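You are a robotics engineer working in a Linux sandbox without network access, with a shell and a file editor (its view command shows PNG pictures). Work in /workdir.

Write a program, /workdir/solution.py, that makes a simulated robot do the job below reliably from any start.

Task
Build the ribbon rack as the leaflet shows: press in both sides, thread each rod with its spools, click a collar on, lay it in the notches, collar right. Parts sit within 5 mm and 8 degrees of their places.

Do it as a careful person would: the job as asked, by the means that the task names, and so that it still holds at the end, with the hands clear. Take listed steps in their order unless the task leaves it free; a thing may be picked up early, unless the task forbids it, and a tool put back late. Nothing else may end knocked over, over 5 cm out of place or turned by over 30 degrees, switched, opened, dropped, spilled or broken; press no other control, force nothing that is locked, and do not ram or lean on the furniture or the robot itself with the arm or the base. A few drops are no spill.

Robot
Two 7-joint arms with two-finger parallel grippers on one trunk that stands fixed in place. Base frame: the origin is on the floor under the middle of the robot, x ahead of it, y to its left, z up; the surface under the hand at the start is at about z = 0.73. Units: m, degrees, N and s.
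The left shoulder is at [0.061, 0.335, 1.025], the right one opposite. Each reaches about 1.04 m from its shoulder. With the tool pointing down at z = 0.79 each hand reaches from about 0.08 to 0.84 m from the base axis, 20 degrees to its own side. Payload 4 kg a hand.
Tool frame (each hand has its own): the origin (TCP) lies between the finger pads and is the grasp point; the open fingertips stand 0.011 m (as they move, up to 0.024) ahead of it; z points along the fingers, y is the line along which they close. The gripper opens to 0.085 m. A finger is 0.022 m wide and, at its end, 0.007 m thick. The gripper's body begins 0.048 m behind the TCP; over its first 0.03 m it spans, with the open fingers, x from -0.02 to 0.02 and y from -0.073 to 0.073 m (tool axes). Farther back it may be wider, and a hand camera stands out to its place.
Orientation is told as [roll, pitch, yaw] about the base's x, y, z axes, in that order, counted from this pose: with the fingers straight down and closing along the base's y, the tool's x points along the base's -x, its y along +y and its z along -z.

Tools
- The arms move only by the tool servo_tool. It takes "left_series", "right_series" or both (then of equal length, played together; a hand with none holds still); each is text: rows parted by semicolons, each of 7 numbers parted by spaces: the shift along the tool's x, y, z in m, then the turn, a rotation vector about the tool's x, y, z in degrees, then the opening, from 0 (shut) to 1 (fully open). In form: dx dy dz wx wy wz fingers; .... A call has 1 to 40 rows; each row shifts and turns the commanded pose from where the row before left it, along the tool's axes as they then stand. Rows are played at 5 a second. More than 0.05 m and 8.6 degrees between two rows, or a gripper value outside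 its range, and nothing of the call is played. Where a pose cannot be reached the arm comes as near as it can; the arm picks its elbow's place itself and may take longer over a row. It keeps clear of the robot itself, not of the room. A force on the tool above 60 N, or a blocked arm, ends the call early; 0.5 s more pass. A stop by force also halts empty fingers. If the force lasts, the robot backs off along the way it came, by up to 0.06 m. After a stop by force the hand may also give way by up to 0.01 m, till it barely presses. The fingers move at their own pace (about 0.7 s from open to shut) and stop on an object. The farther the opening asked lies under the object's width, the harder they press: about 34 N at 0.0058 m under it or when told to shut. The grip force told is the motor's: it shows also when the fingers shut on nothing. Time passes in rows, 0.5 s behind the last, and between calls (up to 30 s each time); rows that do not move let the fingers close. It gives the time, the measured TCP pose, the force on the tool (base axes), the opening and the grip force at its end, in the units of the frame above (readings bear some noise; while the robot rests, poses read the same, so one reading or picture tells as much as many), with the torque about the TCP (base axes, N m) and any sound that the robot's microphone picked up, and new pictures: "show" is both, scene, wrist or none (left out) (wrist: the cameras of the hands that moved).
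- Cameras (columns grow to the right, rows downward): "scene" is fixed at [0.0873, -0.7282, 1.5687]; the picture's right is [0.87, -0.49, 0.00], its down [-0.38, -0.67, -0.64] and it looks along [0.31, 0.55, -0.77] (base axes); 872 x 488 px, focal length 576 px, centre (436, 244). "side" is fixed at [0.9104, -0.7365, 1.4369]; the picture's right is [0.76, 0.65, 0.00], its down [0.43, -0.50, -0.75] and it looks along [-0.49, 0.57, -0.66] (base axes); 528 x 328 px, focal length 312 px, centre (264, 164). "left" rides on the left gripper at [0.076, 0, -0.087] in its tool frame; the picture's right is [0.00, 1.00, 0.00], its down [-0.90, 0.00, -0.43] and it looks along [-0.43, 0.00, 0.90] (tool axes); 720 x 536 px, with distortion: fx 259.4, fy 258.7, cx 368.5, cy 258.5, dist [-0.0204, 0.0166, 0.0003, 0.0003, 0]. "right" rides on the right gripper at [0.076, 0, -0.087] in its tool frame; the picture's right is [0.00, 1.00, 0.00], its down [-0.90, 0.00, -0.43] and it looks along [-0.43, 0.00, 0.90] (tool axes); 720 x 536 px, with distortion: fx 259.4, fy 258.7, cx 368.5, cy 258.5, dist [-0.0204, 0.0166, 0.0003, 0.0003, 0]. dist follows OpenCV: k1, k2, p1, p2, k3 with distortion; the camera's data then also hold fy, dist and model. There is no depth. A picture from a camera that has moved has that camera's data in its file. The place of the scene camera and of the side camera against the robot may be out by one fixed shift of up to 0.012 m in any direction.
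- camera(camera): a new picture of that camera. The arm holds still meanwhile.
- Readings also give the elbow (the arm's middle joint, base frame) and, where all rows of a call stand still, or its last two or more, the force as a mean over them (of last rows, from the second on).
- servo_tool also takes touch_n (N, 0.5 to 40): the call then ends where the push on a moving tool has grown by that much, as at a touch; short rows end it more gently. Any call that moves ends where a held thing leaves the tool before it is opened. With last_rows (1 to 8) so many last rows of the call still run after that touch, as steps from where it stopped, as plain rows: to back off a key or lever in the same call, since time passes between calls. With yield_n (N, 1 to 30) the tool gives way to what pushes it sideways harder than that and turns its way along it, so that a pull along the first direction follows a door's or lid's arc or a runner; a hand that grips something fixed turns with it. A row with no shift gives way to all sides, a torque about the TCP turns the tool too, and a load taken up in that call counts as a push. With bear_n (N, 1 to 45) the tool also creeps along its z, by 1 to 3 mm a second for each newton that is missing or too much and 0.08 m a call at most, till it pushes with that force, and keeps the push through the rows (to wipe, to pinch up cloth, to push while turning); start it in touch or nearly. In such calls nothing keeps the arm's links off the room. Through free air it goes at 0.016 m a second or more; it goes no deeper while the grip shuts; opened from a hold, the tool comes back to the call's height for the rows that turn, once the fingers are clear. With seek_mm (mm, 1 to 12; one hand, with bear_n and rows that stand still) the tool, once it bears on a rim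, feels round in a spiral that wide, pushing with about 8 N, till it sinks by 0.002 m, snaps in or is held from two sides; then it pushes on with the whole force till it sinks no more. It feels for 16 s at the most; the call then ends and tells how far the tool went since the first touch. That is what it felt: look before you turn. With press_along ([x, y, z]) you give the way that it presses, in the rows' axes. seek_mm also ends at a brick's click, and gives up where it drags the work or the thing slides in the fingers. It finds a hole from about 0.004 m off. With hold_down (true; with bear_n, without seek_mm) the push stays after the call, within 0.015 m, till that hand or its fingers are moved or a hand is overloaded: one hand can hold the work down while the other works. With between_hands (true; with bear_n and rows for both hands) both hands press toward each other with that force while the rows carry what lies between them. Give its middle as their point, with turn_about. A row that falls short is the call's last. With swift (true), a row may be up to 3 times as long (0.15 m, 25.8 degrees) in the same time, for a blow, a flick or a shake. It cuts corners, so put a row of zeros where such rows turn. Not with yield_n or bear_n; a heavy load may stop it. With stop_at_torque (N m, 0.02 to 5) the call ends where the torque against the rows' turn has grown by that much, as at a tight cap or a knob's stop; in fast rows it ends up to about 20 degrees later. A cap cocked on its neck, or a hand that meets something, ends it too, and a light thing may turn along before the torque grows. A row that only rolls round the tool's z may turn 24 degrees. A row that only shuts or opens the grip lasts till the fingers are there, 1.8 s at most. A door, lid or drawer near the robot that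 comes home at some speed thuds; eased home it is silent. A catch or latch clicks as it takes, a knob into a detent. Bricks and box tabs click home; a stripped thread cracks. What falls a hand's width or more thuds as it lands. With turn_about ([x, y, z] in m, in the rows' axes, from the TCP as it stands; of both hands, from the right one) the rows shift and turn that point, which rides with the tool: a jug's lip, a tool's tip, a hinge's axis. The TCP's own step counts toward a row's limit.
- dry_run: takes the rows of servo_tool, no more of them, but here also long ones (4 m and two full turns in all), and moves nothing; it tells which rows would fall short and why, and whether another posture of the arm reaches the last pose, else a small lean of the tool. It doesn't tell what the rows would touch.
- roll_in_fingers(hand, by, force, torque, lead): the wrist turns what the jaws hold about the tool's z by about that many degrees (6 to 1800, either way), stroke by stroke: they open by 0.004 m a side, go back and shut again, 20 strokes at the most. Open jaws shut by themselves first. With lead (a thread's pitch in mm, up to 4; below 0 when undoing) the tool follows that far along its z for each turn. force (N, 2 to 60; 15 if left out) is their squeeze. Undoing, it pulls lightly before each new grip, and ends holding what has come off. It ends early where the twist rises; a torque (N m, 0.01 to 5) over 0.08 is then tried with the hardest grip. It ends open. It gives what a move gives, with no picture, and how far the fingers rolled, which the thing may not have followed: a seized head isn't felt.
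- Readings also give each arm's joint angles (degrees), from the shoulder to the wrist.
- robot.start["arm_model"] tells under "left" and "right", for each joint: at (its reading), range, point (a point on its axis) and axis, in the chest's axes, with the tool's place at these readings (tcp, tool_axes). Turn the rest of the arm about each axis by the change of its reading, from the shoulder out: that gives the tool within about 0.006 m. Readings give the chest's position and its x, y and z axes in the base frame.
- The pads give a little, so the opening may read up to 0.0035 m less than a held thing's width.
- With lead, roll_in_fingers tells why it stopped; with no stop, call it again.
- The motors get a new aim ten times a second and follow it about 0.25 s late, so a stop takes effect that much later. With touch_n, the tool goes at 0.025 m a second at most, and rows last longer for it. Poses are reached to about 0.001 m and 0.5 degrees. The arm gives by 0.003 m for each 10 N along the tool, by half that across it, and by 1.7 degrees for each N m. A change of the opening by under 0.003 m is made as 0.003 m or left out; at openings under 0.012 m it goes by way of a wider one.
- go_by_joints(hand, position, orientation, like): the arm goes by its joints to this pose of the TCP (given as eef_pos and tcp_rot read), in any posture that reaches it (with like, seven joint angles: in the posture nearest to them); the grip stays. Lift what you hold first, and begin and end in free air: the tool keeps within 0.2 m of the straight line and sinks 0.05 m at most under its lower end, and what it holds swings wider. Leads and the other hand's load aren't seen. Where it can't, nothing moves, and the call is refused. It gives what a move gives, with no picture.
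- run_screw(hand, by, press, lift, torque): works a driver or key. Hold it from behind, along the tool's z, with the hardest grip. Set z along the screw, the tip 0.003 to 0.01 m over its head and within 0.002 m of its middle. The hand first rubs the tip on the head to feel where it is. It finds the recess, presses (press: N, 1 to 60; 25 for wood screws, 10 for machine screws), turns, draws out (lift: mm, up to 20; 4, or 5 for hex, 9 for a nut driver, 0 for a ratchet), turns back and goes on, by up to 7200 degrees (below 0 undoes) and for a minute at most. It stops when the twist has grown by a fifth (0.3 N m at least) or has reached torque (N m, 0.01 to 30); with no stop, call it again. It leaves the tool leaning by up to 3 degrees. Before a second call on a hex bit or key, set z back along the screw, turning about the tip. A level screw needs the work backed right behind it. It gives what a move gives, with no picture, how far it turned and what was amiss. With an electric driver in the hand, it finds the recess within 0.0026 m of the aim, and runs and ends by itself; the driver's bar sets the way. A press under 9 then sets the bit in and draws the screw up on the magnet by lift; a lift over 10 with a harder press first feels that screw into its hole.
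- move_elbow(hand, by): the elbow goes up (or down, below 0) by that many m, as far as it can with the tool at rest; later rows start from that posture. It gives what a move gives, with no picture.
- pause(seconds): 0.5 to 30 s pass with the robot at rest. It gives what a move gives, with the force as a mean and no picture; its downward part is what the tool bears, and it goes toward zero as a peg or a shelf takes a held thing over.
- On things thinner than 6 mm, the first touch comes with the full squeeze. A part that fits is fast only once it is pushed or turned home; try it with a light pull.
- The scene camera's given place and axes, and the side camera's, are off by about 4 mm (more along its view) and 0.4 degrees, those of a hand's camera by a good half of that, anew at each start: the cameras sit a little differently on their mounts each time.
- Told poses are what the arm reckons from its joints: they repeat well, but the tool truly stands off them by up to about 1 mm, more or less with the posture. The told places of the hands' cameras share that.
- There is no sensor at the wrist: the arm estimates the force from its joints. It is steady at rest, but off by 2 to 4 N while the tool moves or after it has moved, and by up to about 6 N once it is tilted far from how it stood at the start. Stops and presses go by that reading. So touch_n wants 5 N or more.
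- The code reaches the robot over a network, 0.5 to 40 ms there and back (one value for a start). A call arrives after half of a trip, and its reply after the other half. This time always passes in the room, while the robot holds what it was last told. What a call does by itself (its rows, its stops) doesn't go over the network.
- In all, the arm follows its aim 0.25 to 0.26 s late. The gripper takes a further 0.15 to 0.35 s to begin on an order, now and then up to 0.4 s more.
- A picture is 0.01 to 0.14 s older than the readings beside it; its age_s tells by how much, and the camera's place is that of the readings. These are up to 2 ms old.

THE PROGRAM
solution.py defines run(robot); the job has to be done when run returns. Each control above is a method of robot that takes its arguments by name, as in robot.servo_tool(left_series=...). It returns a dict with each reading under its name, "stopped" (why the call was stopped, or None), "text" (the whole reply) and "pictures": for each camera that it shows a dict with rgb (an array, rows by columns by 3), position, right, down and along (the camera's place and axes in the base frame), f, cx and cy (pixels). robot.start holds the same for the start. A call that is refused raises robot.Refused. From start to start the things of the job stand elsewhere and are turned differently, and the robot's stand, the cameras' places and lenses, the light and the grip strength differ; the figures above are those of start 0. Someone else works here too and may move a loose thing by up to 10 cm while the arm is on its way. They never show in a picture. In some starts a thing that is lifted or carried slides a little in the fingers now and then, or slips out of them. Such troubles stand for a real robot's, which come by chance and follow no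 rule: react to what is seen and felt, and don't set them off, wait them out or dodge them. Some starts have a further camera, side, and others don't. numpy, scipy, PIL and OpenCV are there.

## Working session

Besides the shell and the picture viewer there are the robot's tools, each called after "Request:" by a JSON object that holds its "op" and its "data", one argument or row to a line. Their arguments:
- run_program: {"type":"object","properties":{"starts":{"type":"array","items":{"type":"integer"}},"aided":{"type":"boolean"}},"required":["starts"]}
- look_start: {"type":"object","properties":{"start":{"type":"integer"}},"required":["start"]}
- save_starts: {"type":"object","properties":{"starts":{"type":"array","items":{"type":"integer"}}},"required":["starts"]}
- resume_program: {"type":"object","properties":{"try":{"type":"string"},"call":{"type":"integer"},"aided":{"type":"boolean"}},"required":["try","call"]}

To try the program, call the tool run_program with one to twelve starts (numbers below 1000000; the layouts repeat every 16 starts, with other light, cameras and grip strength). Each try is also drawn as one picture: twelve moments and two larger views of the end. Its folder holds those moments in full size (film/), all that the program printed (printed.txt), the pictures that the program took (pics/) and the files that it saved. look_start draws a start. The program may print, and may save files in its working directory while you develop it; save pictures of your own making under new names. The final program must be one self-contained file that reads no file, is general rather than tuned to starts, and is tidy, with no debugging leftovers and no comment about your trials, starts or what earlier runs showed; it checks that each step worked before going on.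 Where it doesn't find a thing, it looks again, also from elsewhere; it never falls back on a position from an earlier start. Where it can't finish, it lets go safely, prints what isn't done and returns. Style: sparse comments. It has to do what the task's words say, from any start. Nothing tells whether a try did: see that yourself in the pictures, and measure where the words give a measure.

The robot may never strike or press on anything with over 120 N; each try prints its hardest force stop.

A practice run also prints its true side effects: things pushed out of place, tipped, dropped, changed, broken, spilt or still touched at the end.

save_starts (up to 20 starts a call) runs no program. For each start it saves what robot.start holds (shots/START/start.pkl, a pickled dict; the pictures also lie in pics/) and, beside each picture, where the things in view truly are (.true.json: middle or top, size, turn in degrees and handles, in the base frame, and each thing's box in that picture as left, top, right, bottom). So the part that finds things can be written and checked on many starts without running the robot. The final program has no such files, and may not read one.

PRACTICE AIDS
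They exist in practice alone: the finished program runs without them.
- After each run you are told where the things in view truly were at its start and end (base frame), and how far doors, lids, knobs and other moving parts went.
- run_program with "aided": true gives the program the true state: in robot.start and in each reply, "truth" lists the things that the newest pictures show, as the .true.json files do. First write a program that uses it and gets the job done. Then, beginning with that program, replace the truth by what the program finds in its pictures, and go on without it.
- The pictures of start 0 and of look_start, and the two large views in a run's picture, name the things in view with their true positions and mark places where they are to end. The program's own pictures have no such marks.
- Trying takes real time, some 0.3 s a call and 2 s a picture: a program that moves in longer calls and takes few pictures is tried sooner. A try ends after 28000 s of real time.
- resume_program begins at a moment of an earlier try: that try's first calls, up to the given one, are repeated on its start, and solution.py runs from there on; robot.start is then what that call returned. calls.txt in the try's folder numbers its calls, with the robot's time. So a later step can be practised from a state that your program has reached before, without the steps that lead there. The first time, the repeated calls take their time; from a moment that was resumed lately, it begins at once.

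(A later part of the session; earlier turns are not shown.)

Request:
{"op": "run_program", "data": {
  "starts": [173,175,178,179,180,181,183,184,206,214]
}}

```text
start 173: the program ran to its end; ended at 912 s after 493 calls; force stops 0; side effects: none; picture: runs/067_start173/film.png
truly, at the start (base frame, m): spool rod middle [0.511, 0.018, 0.811], turned 65.0 degrees; red ribbon spool middle [0.564, -0.35, 0.75], turned -90.0 degrees; gold ribbon spool middle [0.564, 0.255, 0.75], turned -90.0 degrees; green ribbon spool middle [0.541, -0.426, 0.75], turned -124.0 degrees; white ribbon spool middle [0.74, 0.197, 0.75], turned -136.0 degrees; spool rod middle [0.569, 0.035, 0.815], turned -90.0 degrees; blue ribbon spool middle [0.469, 0.17, 0.75], turned -90.0 degrees; white ribbon spool middle [0.419, -0.463, 0.75], turned -19.0 degrees; pink ribbon spool middle [0.466, 0.348, 0.748], turned -174.0 degrees; red ribbon spool middle [0.703, 0.331, 0.75], turned -142.0 degrees; spool rod middle [0.669, 0.035, 0.815], turned -90.0 degrees; green ribbon spool middle [0.564, 0.17, 0.75], turned -90.0 degrees; pink ribbon spool middle [0.438, -0.332, 0.75], turned -157.0 degrees; gold ribbon spool middle [0.64, -0.419, 0.75], turned 15.0 degrees; blue ribbon spool middle [0.659, -0.35, 0.75], turned -90.0 degrees; stepped rack side middle [0.579, -0.225, 0.787], turned -90.0 degrees
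truly, at the end (base frame, m): spool rod middle [0.641, -0.1, 0.829], turned -1.0 degrees; red ribbon spool middle [0.518, -0.064, 0.796], turned 0.0 degrees; gold ribbon spool middle [0.518, -0.086, 0.796], turned 0.0 degrees; green ribbon spool middle [0.518, -0.108, 0.796], turned 0.0 degrees; white ribbon spool middle [0.58, -0.088, 0.812], turned 179.0 degrees; spool rod middle [0.579, -0.1, 0.813], turned -1.0 degrees; blue ribbon spool middle [0.64, -0.131, 0.828], turned 179.0 degrees; white ribbon spool middle [0.517, -0.13, 0.796], turned 0.0 degrees; pink ribbon spool middle [0.641, -0.087, 0.828], turned -1.0 degrees; red ribbon spool middle [0.579, -0.132, 0.812], turned 179.0 degrees; spool rod middle [0.518, -0.099, 0.797], turned 0.0 degrees; green ribbon spool middle [0.641, -0.065, 0.828], turned 179.0 degrees; pink ribbon spool middle [0.579, -0.11, 0.812], turned -2.0 degrees; gold ribbon spool middle [0.641, -0.109, 0.828], turned -1.0 degrees; blue ribbon spool middle [0.58, -0.066, 0.812], turned -1.0 degrees; stepped rack side middle [0.58, -0.038, 0.795], turned -90.0 degrees

start 175: the program ran to its end; ended at 1002 s after 560 calls; force stops 0; side effects: none; picture: runs/067_start175/film.png
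truly, at the start (base frame, m): spool rod middle [0.562, 0.132, 0.751], turned -84.0 degrees; red ribbon spool middle [0.563, -0.292, 0.75], turned -6.0 degrees; gold ribbon spool middle [0.564, 0.305, 0.75], turned -90.0 degrees; green ribbon spool middle [0.593, -0.467, 0.75], turned 104.0 degrees; white ribbon spool middle [0.736, 0.225, 0.75], turned -89.0 degrees; spool rod middle [0.666, 0.038, 0.759], turned 74.0 degrees; blue ribbon spool middle [0.469, 0.22, 0.75], turned -90.0 degrees; white ribbon spool middle [0.505, -0.458, 0.75], turned 84.0 degrees; pink ribbon spool middle [0.436, 0.293, 0.75], turned 34.0 degrees; red ribbon spool middle [0.707, 0.319, 0.75], turned 1.0 degrees; spool rod middle [0.669, 0.085, 0.815], turned -90.0 degrees; green ribbon spool middle [0.55, 0.231, 0.75], turned 8.0 degrees; pink ribbon spool middle [0.457, -0.356, 0.75], turned -30.0 degrees; gold ribbon spool middle [0.706, -0.464, 0.75], turned 153.0 degrees; blue ribbon spool middle [0.726, -0.314, 0.75], turned 178.0 degrees; stepped rack side middle [0.579, -0.175, 0.787], turned -90.0 degrees
truly, at the end (base frame, m): spool rod middle [0.578, -0.05, 0.813], turned 180.0 degrees; red ribbon spool middle [0.516, -0.015, 0.796], turned 0.0 degrees; gold ribbon spool middle [0.64, -0.059, 0.828], turned 180.0 degrees; green ribbon spool middle [0.64, -0.015, 0.828], turned 0.0 degrees; white ribbon spool middle [0.578, -0.037, 0.812], turned 0.0 degrees; spool rod middle [0.64, -0.05, 0.829], turned 0.0 degrees; blue ribbon spool middle [0.578, -0.015, 0.812], turned 0.0 degrees; white ribbon spool middle [0.516, -0.081, 0.796], turned 180.0 degrees; pink ribbon spool middle [0.64, -0.037, 0.828], turned 0.0 degrees; red ribbon spool middle [0.578, -0.081,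 0.812], turned 0.0 degrees; spool rod middle [0.516, -0.05, 0.797], turned 0.0 degrees; green ribbon spool middle [0.516, -0.06, 0.796], turned 0.0 degrees; pink ribbon spool middle [0.578, -0.059, 0.812], turned -1.0 degrees; gold ribbon spool middle [0.516, -0.038, 0.796], turned 0.0 degrees; blue ribbon spool middle [0.639, -0.081, 0.828], turned 180.0 degrees; stepped rack side middle [0.577, -0.111, 0.795], turned -90.0 degrees

start 178: the program ran to its end; ended at 972 s after 500 calls; force stops 0; side effects: none; picture: runs/067_start178/film.png
truly, at the start (base frame, m): spool rod middle [0.421, 0.278, 0.764], turned 44.0 degrees; red ribbon spool middle [0.514, -0.2, 0.75], turned -90.0 degrees; gold ribbon spool middle [0.514, 0.405, 0.75], turned -90.0 degrees; green ribbon spool middle [0.506, -0.357, 0.75], turned 81.0 degrees; white ribbon spool middle [0.613, 0.365, 0.75], turned 167.0 degrees; spool rod middle [0.611, 0.219, 0.751], turned -62.0 degrees; blue ribbon spool middle [0.426, 0.314, 0.75], turned -128.0 degrees; white ribbon spool middle [0.371, -0.327, 0.75], turned 49.0 degrees; pink ribbon spool middle [0.418, 0.481, 0.75], turned 124.0 degrees; red ribbon spool middle [0.689, 0.415, 0.75], turned -26.0 degrees; spool rod middle [0.619, 0.185, 0.815], turned -91.0 degrees; green ribbon spool middle [0.514, 0.32, 0.75], turned -90.0 degrees; pink ribbon spool middle [0.366, -0.191, 0.75], turned 117.0 degrees; gold ribbon spool middle [0.62, -0.331, 0.75], turned -55.0 degrees; blue ribbon spool middle [0.586, -0.23, 0.75], turned -111.0 degrees; stepped rack side middle [0.529, -0.075, 0.787], turned -90.0 degrees
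truly, at the end (base frame, m): spool rod middle [0.592, 0.05, 0.829], turned 0.0 degrees; red ribbon spool middle [0.468, 0.085, 0.796], turned 0.0 degrees; gold ribbon spool middle [0.468, 0.062, 0.796], turned 0.0 degrees; green ribbon spool middle [0.468, 0.041, 0.796], turned -180.0 degrees; white ribbon spool middle [0.529, 0.062, 0.812], turned -180.0 degrees; spool rod middle [0.529, 0.05, 0.813], turned 0.0 degrees; blue ribbon spool middle [0.529, 0.085, 0.812], turned 0.0 degrees; white ribbon spool middle [0.468, 0.019, 0.796], turned -180.0 degrees; pink ribbon spool middle [0.53, 0.04, 0.812], turned -180.0 degrees; red ribbon spool middle [0.53, 0.018, 0.812], turned 0.0 degrees; spool rod middle [0.468, 0.05, 0.797], turned 0.0 degrees; green ribbon spool middle [0.592, 0.086, 0.828], turned 0.0 degrees; pink ribbon spool middle [0.592, 0.064, 0.828], turned -180.0 degrees; gold ribbon spool middle [0.592, 0.042, 0.828], turned 0.0 degrees; blue ribbon spool middle [0.592, 0.019, 0.828], turned 0.0 degrees; stepped rack side middle [0.529, 0.112, 0.795], turned -90.0 degrees

start 179: the program ran to its end; ended at 1127 s after 617 calls; force stops 0; side effects: none; picture: runs/067_start179/film.png
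truly, at the start (base frame, m): spool rod middle [0.335, 0.065, 0.811], turned -162.0 degrees; red ribbon spool middle [0.454, -0.372, 0.75], turned -110.0 degrees; gold ribbon spool middle [0.464, 0.305, 0.75], turned -90.0 degrees; green ribbon spool middle [0.451, -0.452, 0.75], turned 161.0 degrees; white ribbon spool middle [0.634, 0.212, 0.75], turned 2.0 degrees; spool rod middle [0.469, 0.085, 0.815], turned -84.0 degrees; blue ribbon spool middle [0.389, 0.256, 0.75], turned 75.0 degrees; white ribbon spool middle [0.336, -0.397, 0.75], turned -31.0 degrees; pink ribbon spool middle [0.369, 0.381, 0.75], turned 180.0 degrees; red ribbon spool middle [0.633, 0.287, 0.75], turned -46.0 degrees; spool rod middle [0.47, 0.114, 0.751], turned 67.0 degrees; green ribbon spool middle [0.461, 0.228, 0.75], turned -171.0 degrees; pink ribbon spool middle [0.369, -0.3, 0.75], turned -90.0 degrees; gold ribbon spool middle [0.588, -0.451, 0.75], turned 32.0 degrees; blue ribbon spool middle [0.64, -0.365, 0.75], turned 111.0 degrees; stepped rack side middle [0.479, -0.175, 0.787], turned -90.0 degrees
truly, at the end (base frame, m): spool rod middle [0.542, -0.049, 0.829], turned -180.0 degrees; red ribbon spool middle [0.418, -0.015, 0.796], turned -180.0 degrees; gold ribbon spool middle [0.542, -0.059, 0.828], turned 180.0 degrees; green ribbon spool middle [0.418, -0.06, 0.796], turned -180.0 degrees; white ribbon spool middle [0.48, -0.037, 0.812], turned 0.0 degrees; spool rod middle [0.48, -0.05, 0.813], turned 0.0 degrees; blue ribbon spool middle [0.48, -0.015, 0.812], turned 180.0 degrees; white ribbon spool middle [0.417, -0.082, 0.796], turned 0.0 degrees; pink ribbon spool middle [0.542, -0.037, 0.828], turned -180.0 degrees; red ribbon spool middle [0.48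, -0.081, 0.812], turned 0.0 degrees; spool rod middle [0.418, -0.05, 0.797], turned 180.0 degrees; green ribbon spool middle [0.541, -0.014, 0.828], turned 0.0 degrees; pink ribbon spool middle [0.48, -0.059, 0.812], turned 0.0 degrees; gold ribbon spool middle [0.418, -0.038, 0.796], turned -180.0 degrees; blue ribbon spool middle [0.542, -0.081, 0.828], turned 0.0 degrees; stepped rack side middle [0.479, 0.012, 0.795], turned -90.0 degrees

start 180: the program ran to its end; ended at 838 s after 453 calls; force stops 0; side effects: none; picture: runs/067_start180/film.png
truly, at the start (base frame, m): spool rod middle [0.469, 0.085, 0.815], turned -90.0 degrees; red ribbon spool middle [0.543, -0.385, 0.75], turned 146.0 degrees; gold ribbon spool middle [0.564, 0.305, 0.75], turned -90.0 degrees; green ribbon spool middle [0.617, -0.46, 0.75], turned 85.0 degrees; white ribbon spool middle [0.687, 0.225, 0.75], turned 83.0 degrees; spool rod middle [0.569, 0.085, 0.815], turned -90.0 degrees; blue ribbon spool middle [0.469, 0.22, 0.75], turned -90.0 degrees; white ribbon spool middle [0.454, -0.467, 0.75], turned 38.0 degrees; pink ribbon spool middle [0.481, 0.371, 0.75], turned 67.0 degrees; red ribbon spool middle [0.695, 0.388, 0.75], turned -35.0 degrees; spool rod middle [0.669, 0.085, 0.815], turned -90.0 degrees; green ribbon spool middle [0.564, 0.22, 0.75], turned -90.0 degrees; pink ribbon spool middle [0.434, -0.313, 0.75], turned 121.0 degrees; gold ribbon spool middle [0.716, -0.416, 0.75], turned 141.0 degrees; blue ribbon spool middle [0.659, -0.3, 0.75], turned -90.0 degrees; stepped rack side middle [0.579, -0.175, 0.787], turned -90.0 degrees
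truly, at the end (base frame, m): spool rod middle [0.642, -0.048, 0.829], turned -180.0 degrees; red ribbon spool middle [0.519, -0.014, 0.796], turned -180.0 degrees; gold ribbon spool middle [0.519, -0.036, 0.796], turned -180.0 degrees; green ribbon spool middle [0.642, -0.014, 0.828], turned 0.0 degrees; white ribbon spool middle [0.581, -0.037, 0.812], turned 180.0 degrees; spool rod middle [0.581, -0.049, 0.813], turned 0.0 degrees; blue ribbon spool middle [0.642, -0.08, 0.828], turned -180.0 degrees; white ribbon spool middle [0.519, -0.081, 0.796], turned -1.0 degrees; pink ribbon spool middle [0.642, -0.036, 0.828], turned 0.0 degrees; red ribbon spool middle [0.581, -0.081, 0.812], turned 0.0 degrees; spool rod middle [0.519, -0.05, 0.797], turned -180.0 degrees; green ribbon spool middle [0.519, -0.058, 0.796], turned -180.0 degrees; pink ribbon spool middle [0.58, -0.059, 0.812], turned 180.0 degrees; gold ribbon spool middle [0.642, -0.058, 0.828], turned 0.0 degrees; blue ribbon spool middle [0.581, -0.014, 0.812], turned 0.0 degrees; stepped rack side middle [0.58, 0.013, 0.795], turned -90.0 degrees

start 181: the program ran to its end; ended at 1176 s after 633 calls; force stops 0; side effects: none; picture: runs/067_start181/film.png
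truly, at the start (base frame, m): spool rod middle [0.57, -0.042, 0.751], turned 85.0 degrees; red ribbon spool middle [0.564, -0.4, 0.75], turned -90.0 degrees; gold ribbon spool middle [0.564, 0.205, 0.75], turned -90.0 degrees; green ribbon spool middle [0.541, -0.51, 0.75], turned -89.0 degrees; white ribbon spool middle [0.733, 0.117, 0.75], turned -65.0 degrees; spool rod middle [0.569, -0.015, 0.815], turned -90.0 degrees; blue ribbon spool middle [0.469, 0.12, 0.75], turned -90.0 degrees; white ribbon spool middle [0.468, -0.537, 0.75], turned -28.0 degrees; pink ribbon spool middle [0.492, 0.203, 0.75], turned 0.0 degrees; red ribbon spool middle [0.692, 0.287, 0.75], turned 106.0 degrees; spool rod middle [0.669, -0.015, 0.815], turned -90.0 degrees; green ribbon spool middle [0.564, 0.12, 0.75], turned -90.0 degrees; pink ribbon spool middle [0.469, -0.4, 0.75], turned -90.0 degrees; gold ribbon spool middle [0.655, -0.45, 0.75], turned -136.0 degrees; blue ribbon spool middle [0.764, -0.427, 0.75], turned -21.0 degrees; stepped rack side middle [0.579, -0.275, 0.787], turned -90.0 degrees
truly, at the end (base frame, m): spool rod middle [0.642, -0.15, 0.829], turned 0.0 degrees; red ribbon spool middle [0.518, -0.114, 0.796], turned 0.0 degrees; gold ribbon spool middle [0.518, -0.136, 0.796], turned 0.0 degrees; green ribbon spool middle [0.519, -0.158, 0.796], turned 0.0 degrees; white ribbon spool middle [0.58, -0.139, 0.812], turned 180.0 degrees; spool rod middle [0.581, -0.151, 0.813], turned 180.0 degrees; blue ribbon spool middle [0.643, -0.181, 0.828], turned -180.0 degrees; white ribbon spool middle [0.518, -0.181, 0.796], turned 0.0 degrees; pink ribbon spool middle [0.643, -0.137, 0.828], turned -180.0 degrees; red ribbon spool middle [0.581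, -0.183, 0.812], turned 0.0 degrees; spool rod middle [0.518, -0.15, 0.797], turned 0.0 degrees; green ribbon spool middle [0.642, -0.115, 0.828], turned 180.0 degrees; pink ribbon spool middle [0.581, -0.161, 0.812], turned 180.0 degrees; gold ribbon spool middle [0.642, -0.159, 0.828], turned -180.0 degrees; blue ribbon spool middle [0.581, -0.116, 0.812], turned 0.0 degrees; stepped rack side middle [0.58, -0.088, 0.795], turned -90.0 degrees

start 183: the program ran to its end; ended at 941 s after 510 calls; force stops 0; side effects: none; picture: runs/067_start183/film.png
truly, at the start (base frame, m): spool rod middle [0.468, 0.185, 0.815], turned -92.0 degrees; red ribbon spool middle [0.552, -0.188, 0.75], turned 53.0 degrees; gold ribbon spool middle [0.564, 0.405, 0.75], turned -90.0 degrees; green ribbon spool middle [0.575, -0.323, 0.75], turned 108.0 degrees; white ribbon spool middle [0.684, 0.336, 0.75], turned 10.0 degrees; spool rod middle [0.474, 0.147, 0.751], turned -55.0 degrees; blue ribbon spool middle [0.485, 0.359, 0.75], turned -113.0 degrees; white ribbon spool middle [0.453, -0.358, 0.75], turned -98.0 degrees; pink ribbon spool middle [0.448, 0.445, 0.75], turned 29.0 degrees; red ribbon spool middle [0.705, 0.482, 0.75], turned 142.0 degrees; spool rod middle [0.669, 0.185, 0.815], turned -90.0 degrees; green ribbon spool middle [0.564, 0.32, 0.75], turned -90.0 degrees; pink ribbon spool middle [0.423, -0.182, 0.75], turned -164.0 degrees; gold ribbon spool middle [0.698, -0.317, 0.75], turned -152.0 degrees; blue ribbon spool middle [0.659, -0.2, 0.75], turned -90.0 degrees; stepped rack side middle [0.579, -0.075, 0.787], turned -90.0 degrees
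truly, at the end (base frame, m): spool rod middle [0.642, 0.05, 0.829], turned 180.0 degrees; red ribbon spool middle [0.58, 0.018, 0.812], turned 180.0 degrees; gold ribbon spool middle [0.518, 0.061, 0.796], turned 0.0 degrees; green ribbon spool middle [0.642, 0.085, 0.828], turned 180.0 degrees; white ribbon spool middle [0.58, 0.061, 0.812], turned 180.0 degrees; spool rod middle [0.58, 0.049, 0.813], turned 180.0 degrees; blue ribbon spool middle [0.58, 0.085, 0.812], turned 1.0 degrees; white ribbon spool middle [0.518, 0.018, 0.796], turned 0.0 degrees; pink ribbon spool middle [0.58, 0.04, 0.812], turned 180.0 degrees; red ribbon spool middle [0.518, 0.084, 0.796], turned 0.0 degrees; spool rod middle [0.518, 0.049, 0.797], turned 0.0 degrees; green ribbon spool middle [0.518, 0.04, 0.796], turned 0.0 degrees; pink ribbon spool middle [0.642, 0.062, 0.828], turned 180.0 degrees; gold ribbon spool middle [0.642, 0.04, 0.828], turned 180.0 degrees; blue ribbon spool middle [0.642, 0.018, 0.828], turned 0.0 degrees; stepped rack side middle [0.58, 0.112, 0.795], turned -90.0 degrees

start 184: the program ran to its end; ended at 920 s after 522 calls; force stops 0; side effects: none; picture: runs/067_start184/film.png
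truly, at the start (base frame, m): spool rod middle [0.565, 0.102, 0.758], turned -112.0 degrees; red ribbon spool middle [0.564, -0.25, 0.75], turned -90.0 degrees; gold ribbon spool middle [0.564, 0.355, 0.75], turned -90.0 degrees; green ribbon spool middle [0.558, -0.376, 0.75], turned -169.0 degrees; white ribbon spool middle [0.703, 0.285, 0.75], turned 96.0 degrees; spool rod middle [0.569, 0.135, 0.815], turned -89.0 degrees; blue ribbon spool middle [0.469, 0.27, 0.75], turned -90.0 degrees; white ribbon spool middle [0.433, -0.324, 0.75], turned 117.0 degrees; pink ribbon spool middle [0.435, 0.343, 0.75], turned 35.0 degrees; red ribbon spool middle [0.733, 0.356, 0.75], turned 89.0 degrees; spool rod middle [0.669, 0.135, 0.815], turned -90.0 degrees; green ribbon spool middle [0.563, 0.257, 0.75], turned -7.0 degrees; pink ribbon spool middle [0.434, -0.244, 0.75], turned 11.0 degrees; gold ribbon spool middle [0.635, -0.404, 0.75], turned -74.0 degrees; blue ribbon spool middle [0.691, -0.242, 0.75], turned 1.0 degrees; stepped rack side middle [0.579, -0.125, 0.787], turned -90.0 degrees
truly, at the end (base frame, m): spool rod middle [0.639, 0.0, 0.829], turned -180.0 degrees; red ribbon spool middle [0.517, 0.033, 0.796], turned 0.0 degrees; gold ribbon spool middle [0.517, 0.011, 0.796], turned 0.0 degrees; green ribbon spool middle [0.639, 0.036, 0.828], turned -180.0 degrees; white ribbon spool middle [0.579, 0.012, 0.812], turned -180.0 degrees; spool rod middle [0.579, 0.0, 0.813], turned 0.0 degrees; blue ribbon spool middle [0.579, 0.035, 0.812], turned 0.0 degrees; white ribbon spool middle [0.517, -0.033, 0.796], turned -180.0 degrees; pink ribbon spool middle [0.639, 0.014, 0.828], turned 0.0 degrees; red ribbon spool middle [0.579, -0.032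, 0.812], turned -180.0 degrees; spool rod middle [0.517, -0.001, 0.797], turned 0.0 degrees; green ribbon spool middle [0.517, -0.011, 0.796], turned 0.0 degrees; pink ribbon spool middle [0.579, -0.01, 0.812], turned -180.0 degrees; gold ribbon spool middle [0.64, -0.008, 0.828], turned 0.0 degrees; blue ribbon spool middle [0.639, -0.03, 0.828], turned 0.0 degrees; stepped rack side middle [0.578, 0.062, 0.795], turned -90.0 degrees

start 206: the program ran to its end; ended at 970 s after 490 calls; force stops 0; side effects: none; picture: runs/067_start206/film.png
truly, at the start (base frame, m): spool rod middle [0.446, -0.081, 0.765], turned -138.0 degrees; red ribbon spool middle [0.464, -0.4, 0.75], turned -90.0 degrees; gold ribbon spool middle [0.461, 0.229, 0.75], turned 10.0 degrees; green ribbon spool middle [0.445, -0.561, 0.75], turned 136.0 degrees; white ribbon spool middle [0.668, 0.126, 0.75], turned -178.0 degrees; spool rod middle [0.469, -0.015, 0.815], turned -91.0 degrees; blue ribbon spool middle [0.369, 0.12, 0.75], turned -90.0 degrees; white ribbon spool middle [0.298, -0.474, 0.75], turned -117.0 degrees; pink ribbon spool middle [0.369, 0.205, 0.75], turned -90.0 degrees; red ribbon spool middle [0.565, 0.28, 0.75], turned -123.0 degrees; spool rod middle [0.475, -0.041, 0.766], turned -40.0 degrees; green ribbon spool middle [0.464, 0.12, 0.75], turned -90.0 degrees; pink ribbon spool middle [0.355, -0.386, 0.75], turned -69.0 degrees; gold ribbon spool middle [0.558, -0.57, 0.75], turned -178.0 degrees; blue ribbon spool middle [0.581, -0.393, 0.75], turned -75.0 degrees; stepped rack side middle [0.479, -0.275, 0.787], turned -90.0 degrees
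truly, at the end (base frame, m): spool rod middle [0.418, -0.151, 0.797], turned 0.0 degrees; red ribbon spool middle [0.418, -0.116, 0.796], turned 0.0 degrees; gold ribbon spool middle [0.418, -0.138, 0.796], turned 0.0 degrees; green ribbon spool middle [0.418, -0.159, 0.796], turned 180.0 degrees; white ribbon spool middle [0.48, -0.137, 0.812], turned -180.0 degrees; spool rod middle [0.48, -0.151, 0.813], turned 0.0 degrees; blue ribbon spool middle [0.542, -0.182, 0.828], turned 180.0 degrees; white ribbon spool middle [0.418, -0.182, 0.796], turned 180.0 degrees; pink ribbon spool middle [0.542, -0.138, 0.828], turned 180.0 degrees; red ribbon spool middle [0.48, -0.181, 0.812], turned -180.0 degrees; spool rod middle [0.542, -0.15, 0.829], turned 0.0 degrees; green ribbon spool middle [0.542, -0.116, 0.828], turned 180.0 degrees; pink ribbon spool middle [0.48, -0.159, 0.812], turned 0.0 degrees; gold ribbon spool middle [0.542, -0.16, 0.828], turned 180.0 degrees; blue ribbon spool middle [0.48, -0.115, 0.812], turned 0.0 degrees; stepped rack side middle [0.48, -0.211, 0.795], turned -90.0 degrees

start 214: the program ran to its end; ended at 1055 s after 571 calls; force stops 0; side effects: none; picture: runs/067_start214/film.png
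truly, at the start (base frame, m): spool rod middle [0.652, 0.13, 0.751], turned -92.0 degrees; red ribbon spool middle [0.664, -0.3, 0.75], turned -90.0 degrees; gold ribbon spool middle [0.664, 0.305, 0.75], turned -90.0 degrees; green ribbon spool middle [0.718, -0.48, 0.75], turned -159.0 degrees; white ribbon spool middle [0.759, 0.22, 0.75], turned -90.0 degrees; spool rod middle [0.669, 0.085, 0.815], turned -90.0 degrees; blue ribbon spool middle [0.579, 0.231, 0.75], turned -66.0 degrees; white ribbon spool middle [0.542, -0.441, 0.75], turned -162.0 degrees; pink ribbon spool middle [0.569, 0.305, 0.75], turned -90.0 degrees; red ribbon spool middle [0.863, 0.249, 0.75], turned -106.0 degrees; spool rod middle [0.777, -0.003, 0.763], turned 0.0 degrees; green ribbon spool middle [0.664, 0.22, 0.75], turned -90.0 degrees; pink ribbon spool middle [0.569, -0.3, 0.75], turned -90.0 degrees; gold ribbon spool middle [0.826, -0.434, 0.75], turned -65.0 degrees; blue ribbon spool middle [0.735, -0.392, 0.75], turned -86.0 degrees; stepped rack side middle [0.679, -0.175, 0.787], turned -90.0 degrees
truly, at the end (base frame, m): spool rod middle [0.745, -0.049, 0.829], turned 179.0 degrees; red ribbon spool middle [0.621, -0.012, 0.796], turned 0.0 degrees; gold ribbon spool middle [0.621, -0.034, 0.796], turned 0.0 degrees; green ribbon spool middle [0.745, -0.014, 0.828], turned 179.0 degrees; white ribbon spool middle [0.683, -0.036, 0.812], turned 0.0 degrees; spool rod middle [0.682, -0.048, 0.813], turned 0.0 degrees; blue ribbon spool middle [0.744, -0.08, 0.828], turned 179.0 degrees; white ribbon spool middle [0.621, -0.079, 0.796], turned 179.0 degrees; pink ribbon spool middle [0.745, -0.036, 0.828], turned 179.0 degrees; red ribbon spool middle [0.682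, -0.079, 0.812], turned 0.0 degrees; spool rod middle [0.621, -0.048, 0.797], turned 0.0 degrees; green ribbon spool middle [0.621, -0.056, 0.796], turned 0.0 degrees; pink ribbon spool middle [0.682, -0.058, 0.812], turned 0.0 degrees; gold ribbon spool middle [0.744, -0.058, 0.828], turned 179.0 degrees; blue ribbon spool middle [0.683, -0.013, 0.812], turned 0.0 degrees; stepped rack side middle [0.683, 0.013, 0.795], turned -90.0 degrees
```

```bash
cd /workdir; ls runs/067_start173 | head; for d in runs/067_*; do echo $d $(wc -c < $d/printed.txt) $(ls $d/pics/*.png | wc -l); done; head -5 runs/067_start179/calls.txt | cut -c1-220; cat /tmp/ends.py; python3 /tmp/ends.py 067; cat dev/replay.py
```

```text
calls.txt
film
film.png
pics
printed.txt
solution.py
runs/067_start173 0 81
runs/067_start175 0 95
runs/067_start178 0 88
runs/067_start179 0 105
runs/067_start180 0 78
runs/067_start181 0 121
runs/067_start183 0 85
runs/067_start184 0 87
runs/067_start206 0 85
runs/067_start214 0 107
1 0.2 s dry_run
2 5.9 s servo_tool
3 6.0 s dry_run
4 8.3 s servo_tool
5 8.3 s camera
import glob,sys,numpy as np,cv2
from PIL import Image
sys.path.insert(0,'/workdir')
from lib0 import tile,save
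ims=[]
for d in sorted(glob.glob('/workdir/runs/%s_*'%sys.argv[1])):
    f=sorted(glob.glob(d+'/pics/*.png'),key=lambda f:int(f.split('/')[-1].split('_')[0]))[-1]
    im=np.array(Image.open(f).convert('RGB'))[40:330,215:525]
    im=cv2.resize(im,None,fx=1.2,fy=1.2,interpolation=cv2.INTER_CUBIC)
    cv2.putText(im,d.split('start')[-1],(4,20),0,0.7,(255,255,0),2); ims.append(im)
save('/workdir/v/ends.png',tile(ims,4))
"""usage: replay.py RUN [slip after picture index...]: feeds a run's recorded pictures to the program offline."""
import sys, glob, json, os, pickle
from PIL import Image
RUN = '/workdir/runs/' + sys.argv[1]; SLIPS = set(map(int, sys.argv[2:]))
os.makedirs('/workdir/runs/replay', exist_ok=True); os.chdir('/workdir/runs/replay')
for f in glob.glob('*.pkl'): os.remove(f)
SRC = os.environ.get('SRC', '/workdir/src')
for _f in sorted(glob.glob(SRC + '/*.py')) + ['/workdir/dev/debug.py']: exec(compile(open(_f).read(), _f, 'exec'))
FILES = [f for f in sorted(glob.glob(RUN + '/pics/*.json'), key=lambda f: int(os.path.basename(f).split('_')[0])) if not os.path.basename(f).startswith('000')]
TIMES = [float(l.split()[1]) for l in open(RUN + '/calls.txt') if 'camera' in l]
class Fake:
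    class Refused(Exception): pass
    def __init__(s):
        s.start = pickle.load(open('/workdir/shots/%s/start.pkl' % RUN.split('start')[1], 'rb'))
        s.r = {k: v for k, v in s.start.items() if k != 'pictures'}; s.k = 0; s.slipped = set()
    def put(s, h, pose, gap=None):
        arm = _B[0].arms[h]; s.r = dict(s.r, text='', stopped=None)
        s.r[h + '_eef_pos'] = pose.p.tolist()
        s.r[h + '_tcp_rot'] = Rotation.from_matrix(pose.R @ TOOL_DOWN).as_euler('xyz', degrees=True).tolist()
        s.r[h + '_joint angles'] = (arm.postures([pose])[0] * arm.signs).tolist()
        if gap is not None: s.r[h + '_finger_gap'] = gap
        return s.r
    def pose(s, h):
        return Pose(s.r[h + '_eef_pos'], Rotation.from_euler('xyz', s.r[h + '_tcp_rot'], degrees=True).as_matrix() @ TOOL_DOWN)
    def dry_run(s, **k): return dict(text='')
    def go_by_joints(s, hand, position, orientation, like):
        return s.put(hand, Pose(position, Rotation.from_euler('xyz', orientation, degrees=True).as_matrix() @ TOOL_DOWN))
    def servo_tool(s, **k):
        h = 'left' if 'left_series' in k else 'right'; p = s.pose(h); arm = _B[0].arms[h]
        for row in k[h + '_series'].split(';'):
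            v = np.array(row.split(), float); p = p @ Pose(v[:3], turn(np.radians(v[3:6])))
        gap, f = v[6] * FULL_GAP, sys._getframe()
        names = {}
        while f: names[f.f_code.co_name] = f.f_locals; f = f.f_back
        width = arm.width if arm.held else names['take'].get('width') if 'take' in names else None
        if width: gap = max(gap, width - 1.5 * MM)
        if arm.held and s.k - 1 in SLIPS and 'follow_route' in names: gap = 0
        r = s.put(h, p, gap)
        if 'press' in names: r['text'] = 'heard: a snap'
        return r
    def camera(s, camera):
        if s.k >= min(len(FILES), int(os.environ.get('LAST', 9999))): LOG('out of pictures'); os._exit(0)
        f = FILES[s.k]; s.r['time_s'] = TIMES[s.k]; s.k += 1
        pic = json.load(open(f)); pic['rgb'] = np.array(Image.open(f[:-4] + 'png').convert('RGB'))
        h = f[:-5].split('_')[-1]
        if h != camera: LOG('DIVERGED at', f); os._exit(0)
        arm = _B[0].arms[h]; tool = camera_pose(pic) @ arm.lens.inv
        off = norm(tool.p - arm.pose.p)
        if off > 0.02: LOG('  (off by %d mm at %s)' % (off * 1e3, os.path.basename(f)))
        arm.reading = s.put(h, tool); arm.bias[:] = 0
        if arm.held: arm.held.pose = tool @ arm.hold
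        return dict(pictures={h: pic})
_rv = Scene.review
def _review(self, shots):
    _rv(self, shots); LOG('  blocks', *[_kit(b.pose.p) for b in self.blocks], 'rods', *[(_kit(r.pose.p), round(angle(r.pose.axis, UP), 1)) for r in self.rods if r.pose])
Scene.review = _review
_se = Scene.search
def _search(self, shots):
    if str(_B[0].robot.k) in os.environ.get('DROP', '').split(','): return LOG('  (search skipped)')
    _se(self, shots)
Scene.search = _search
run(Fake())
```

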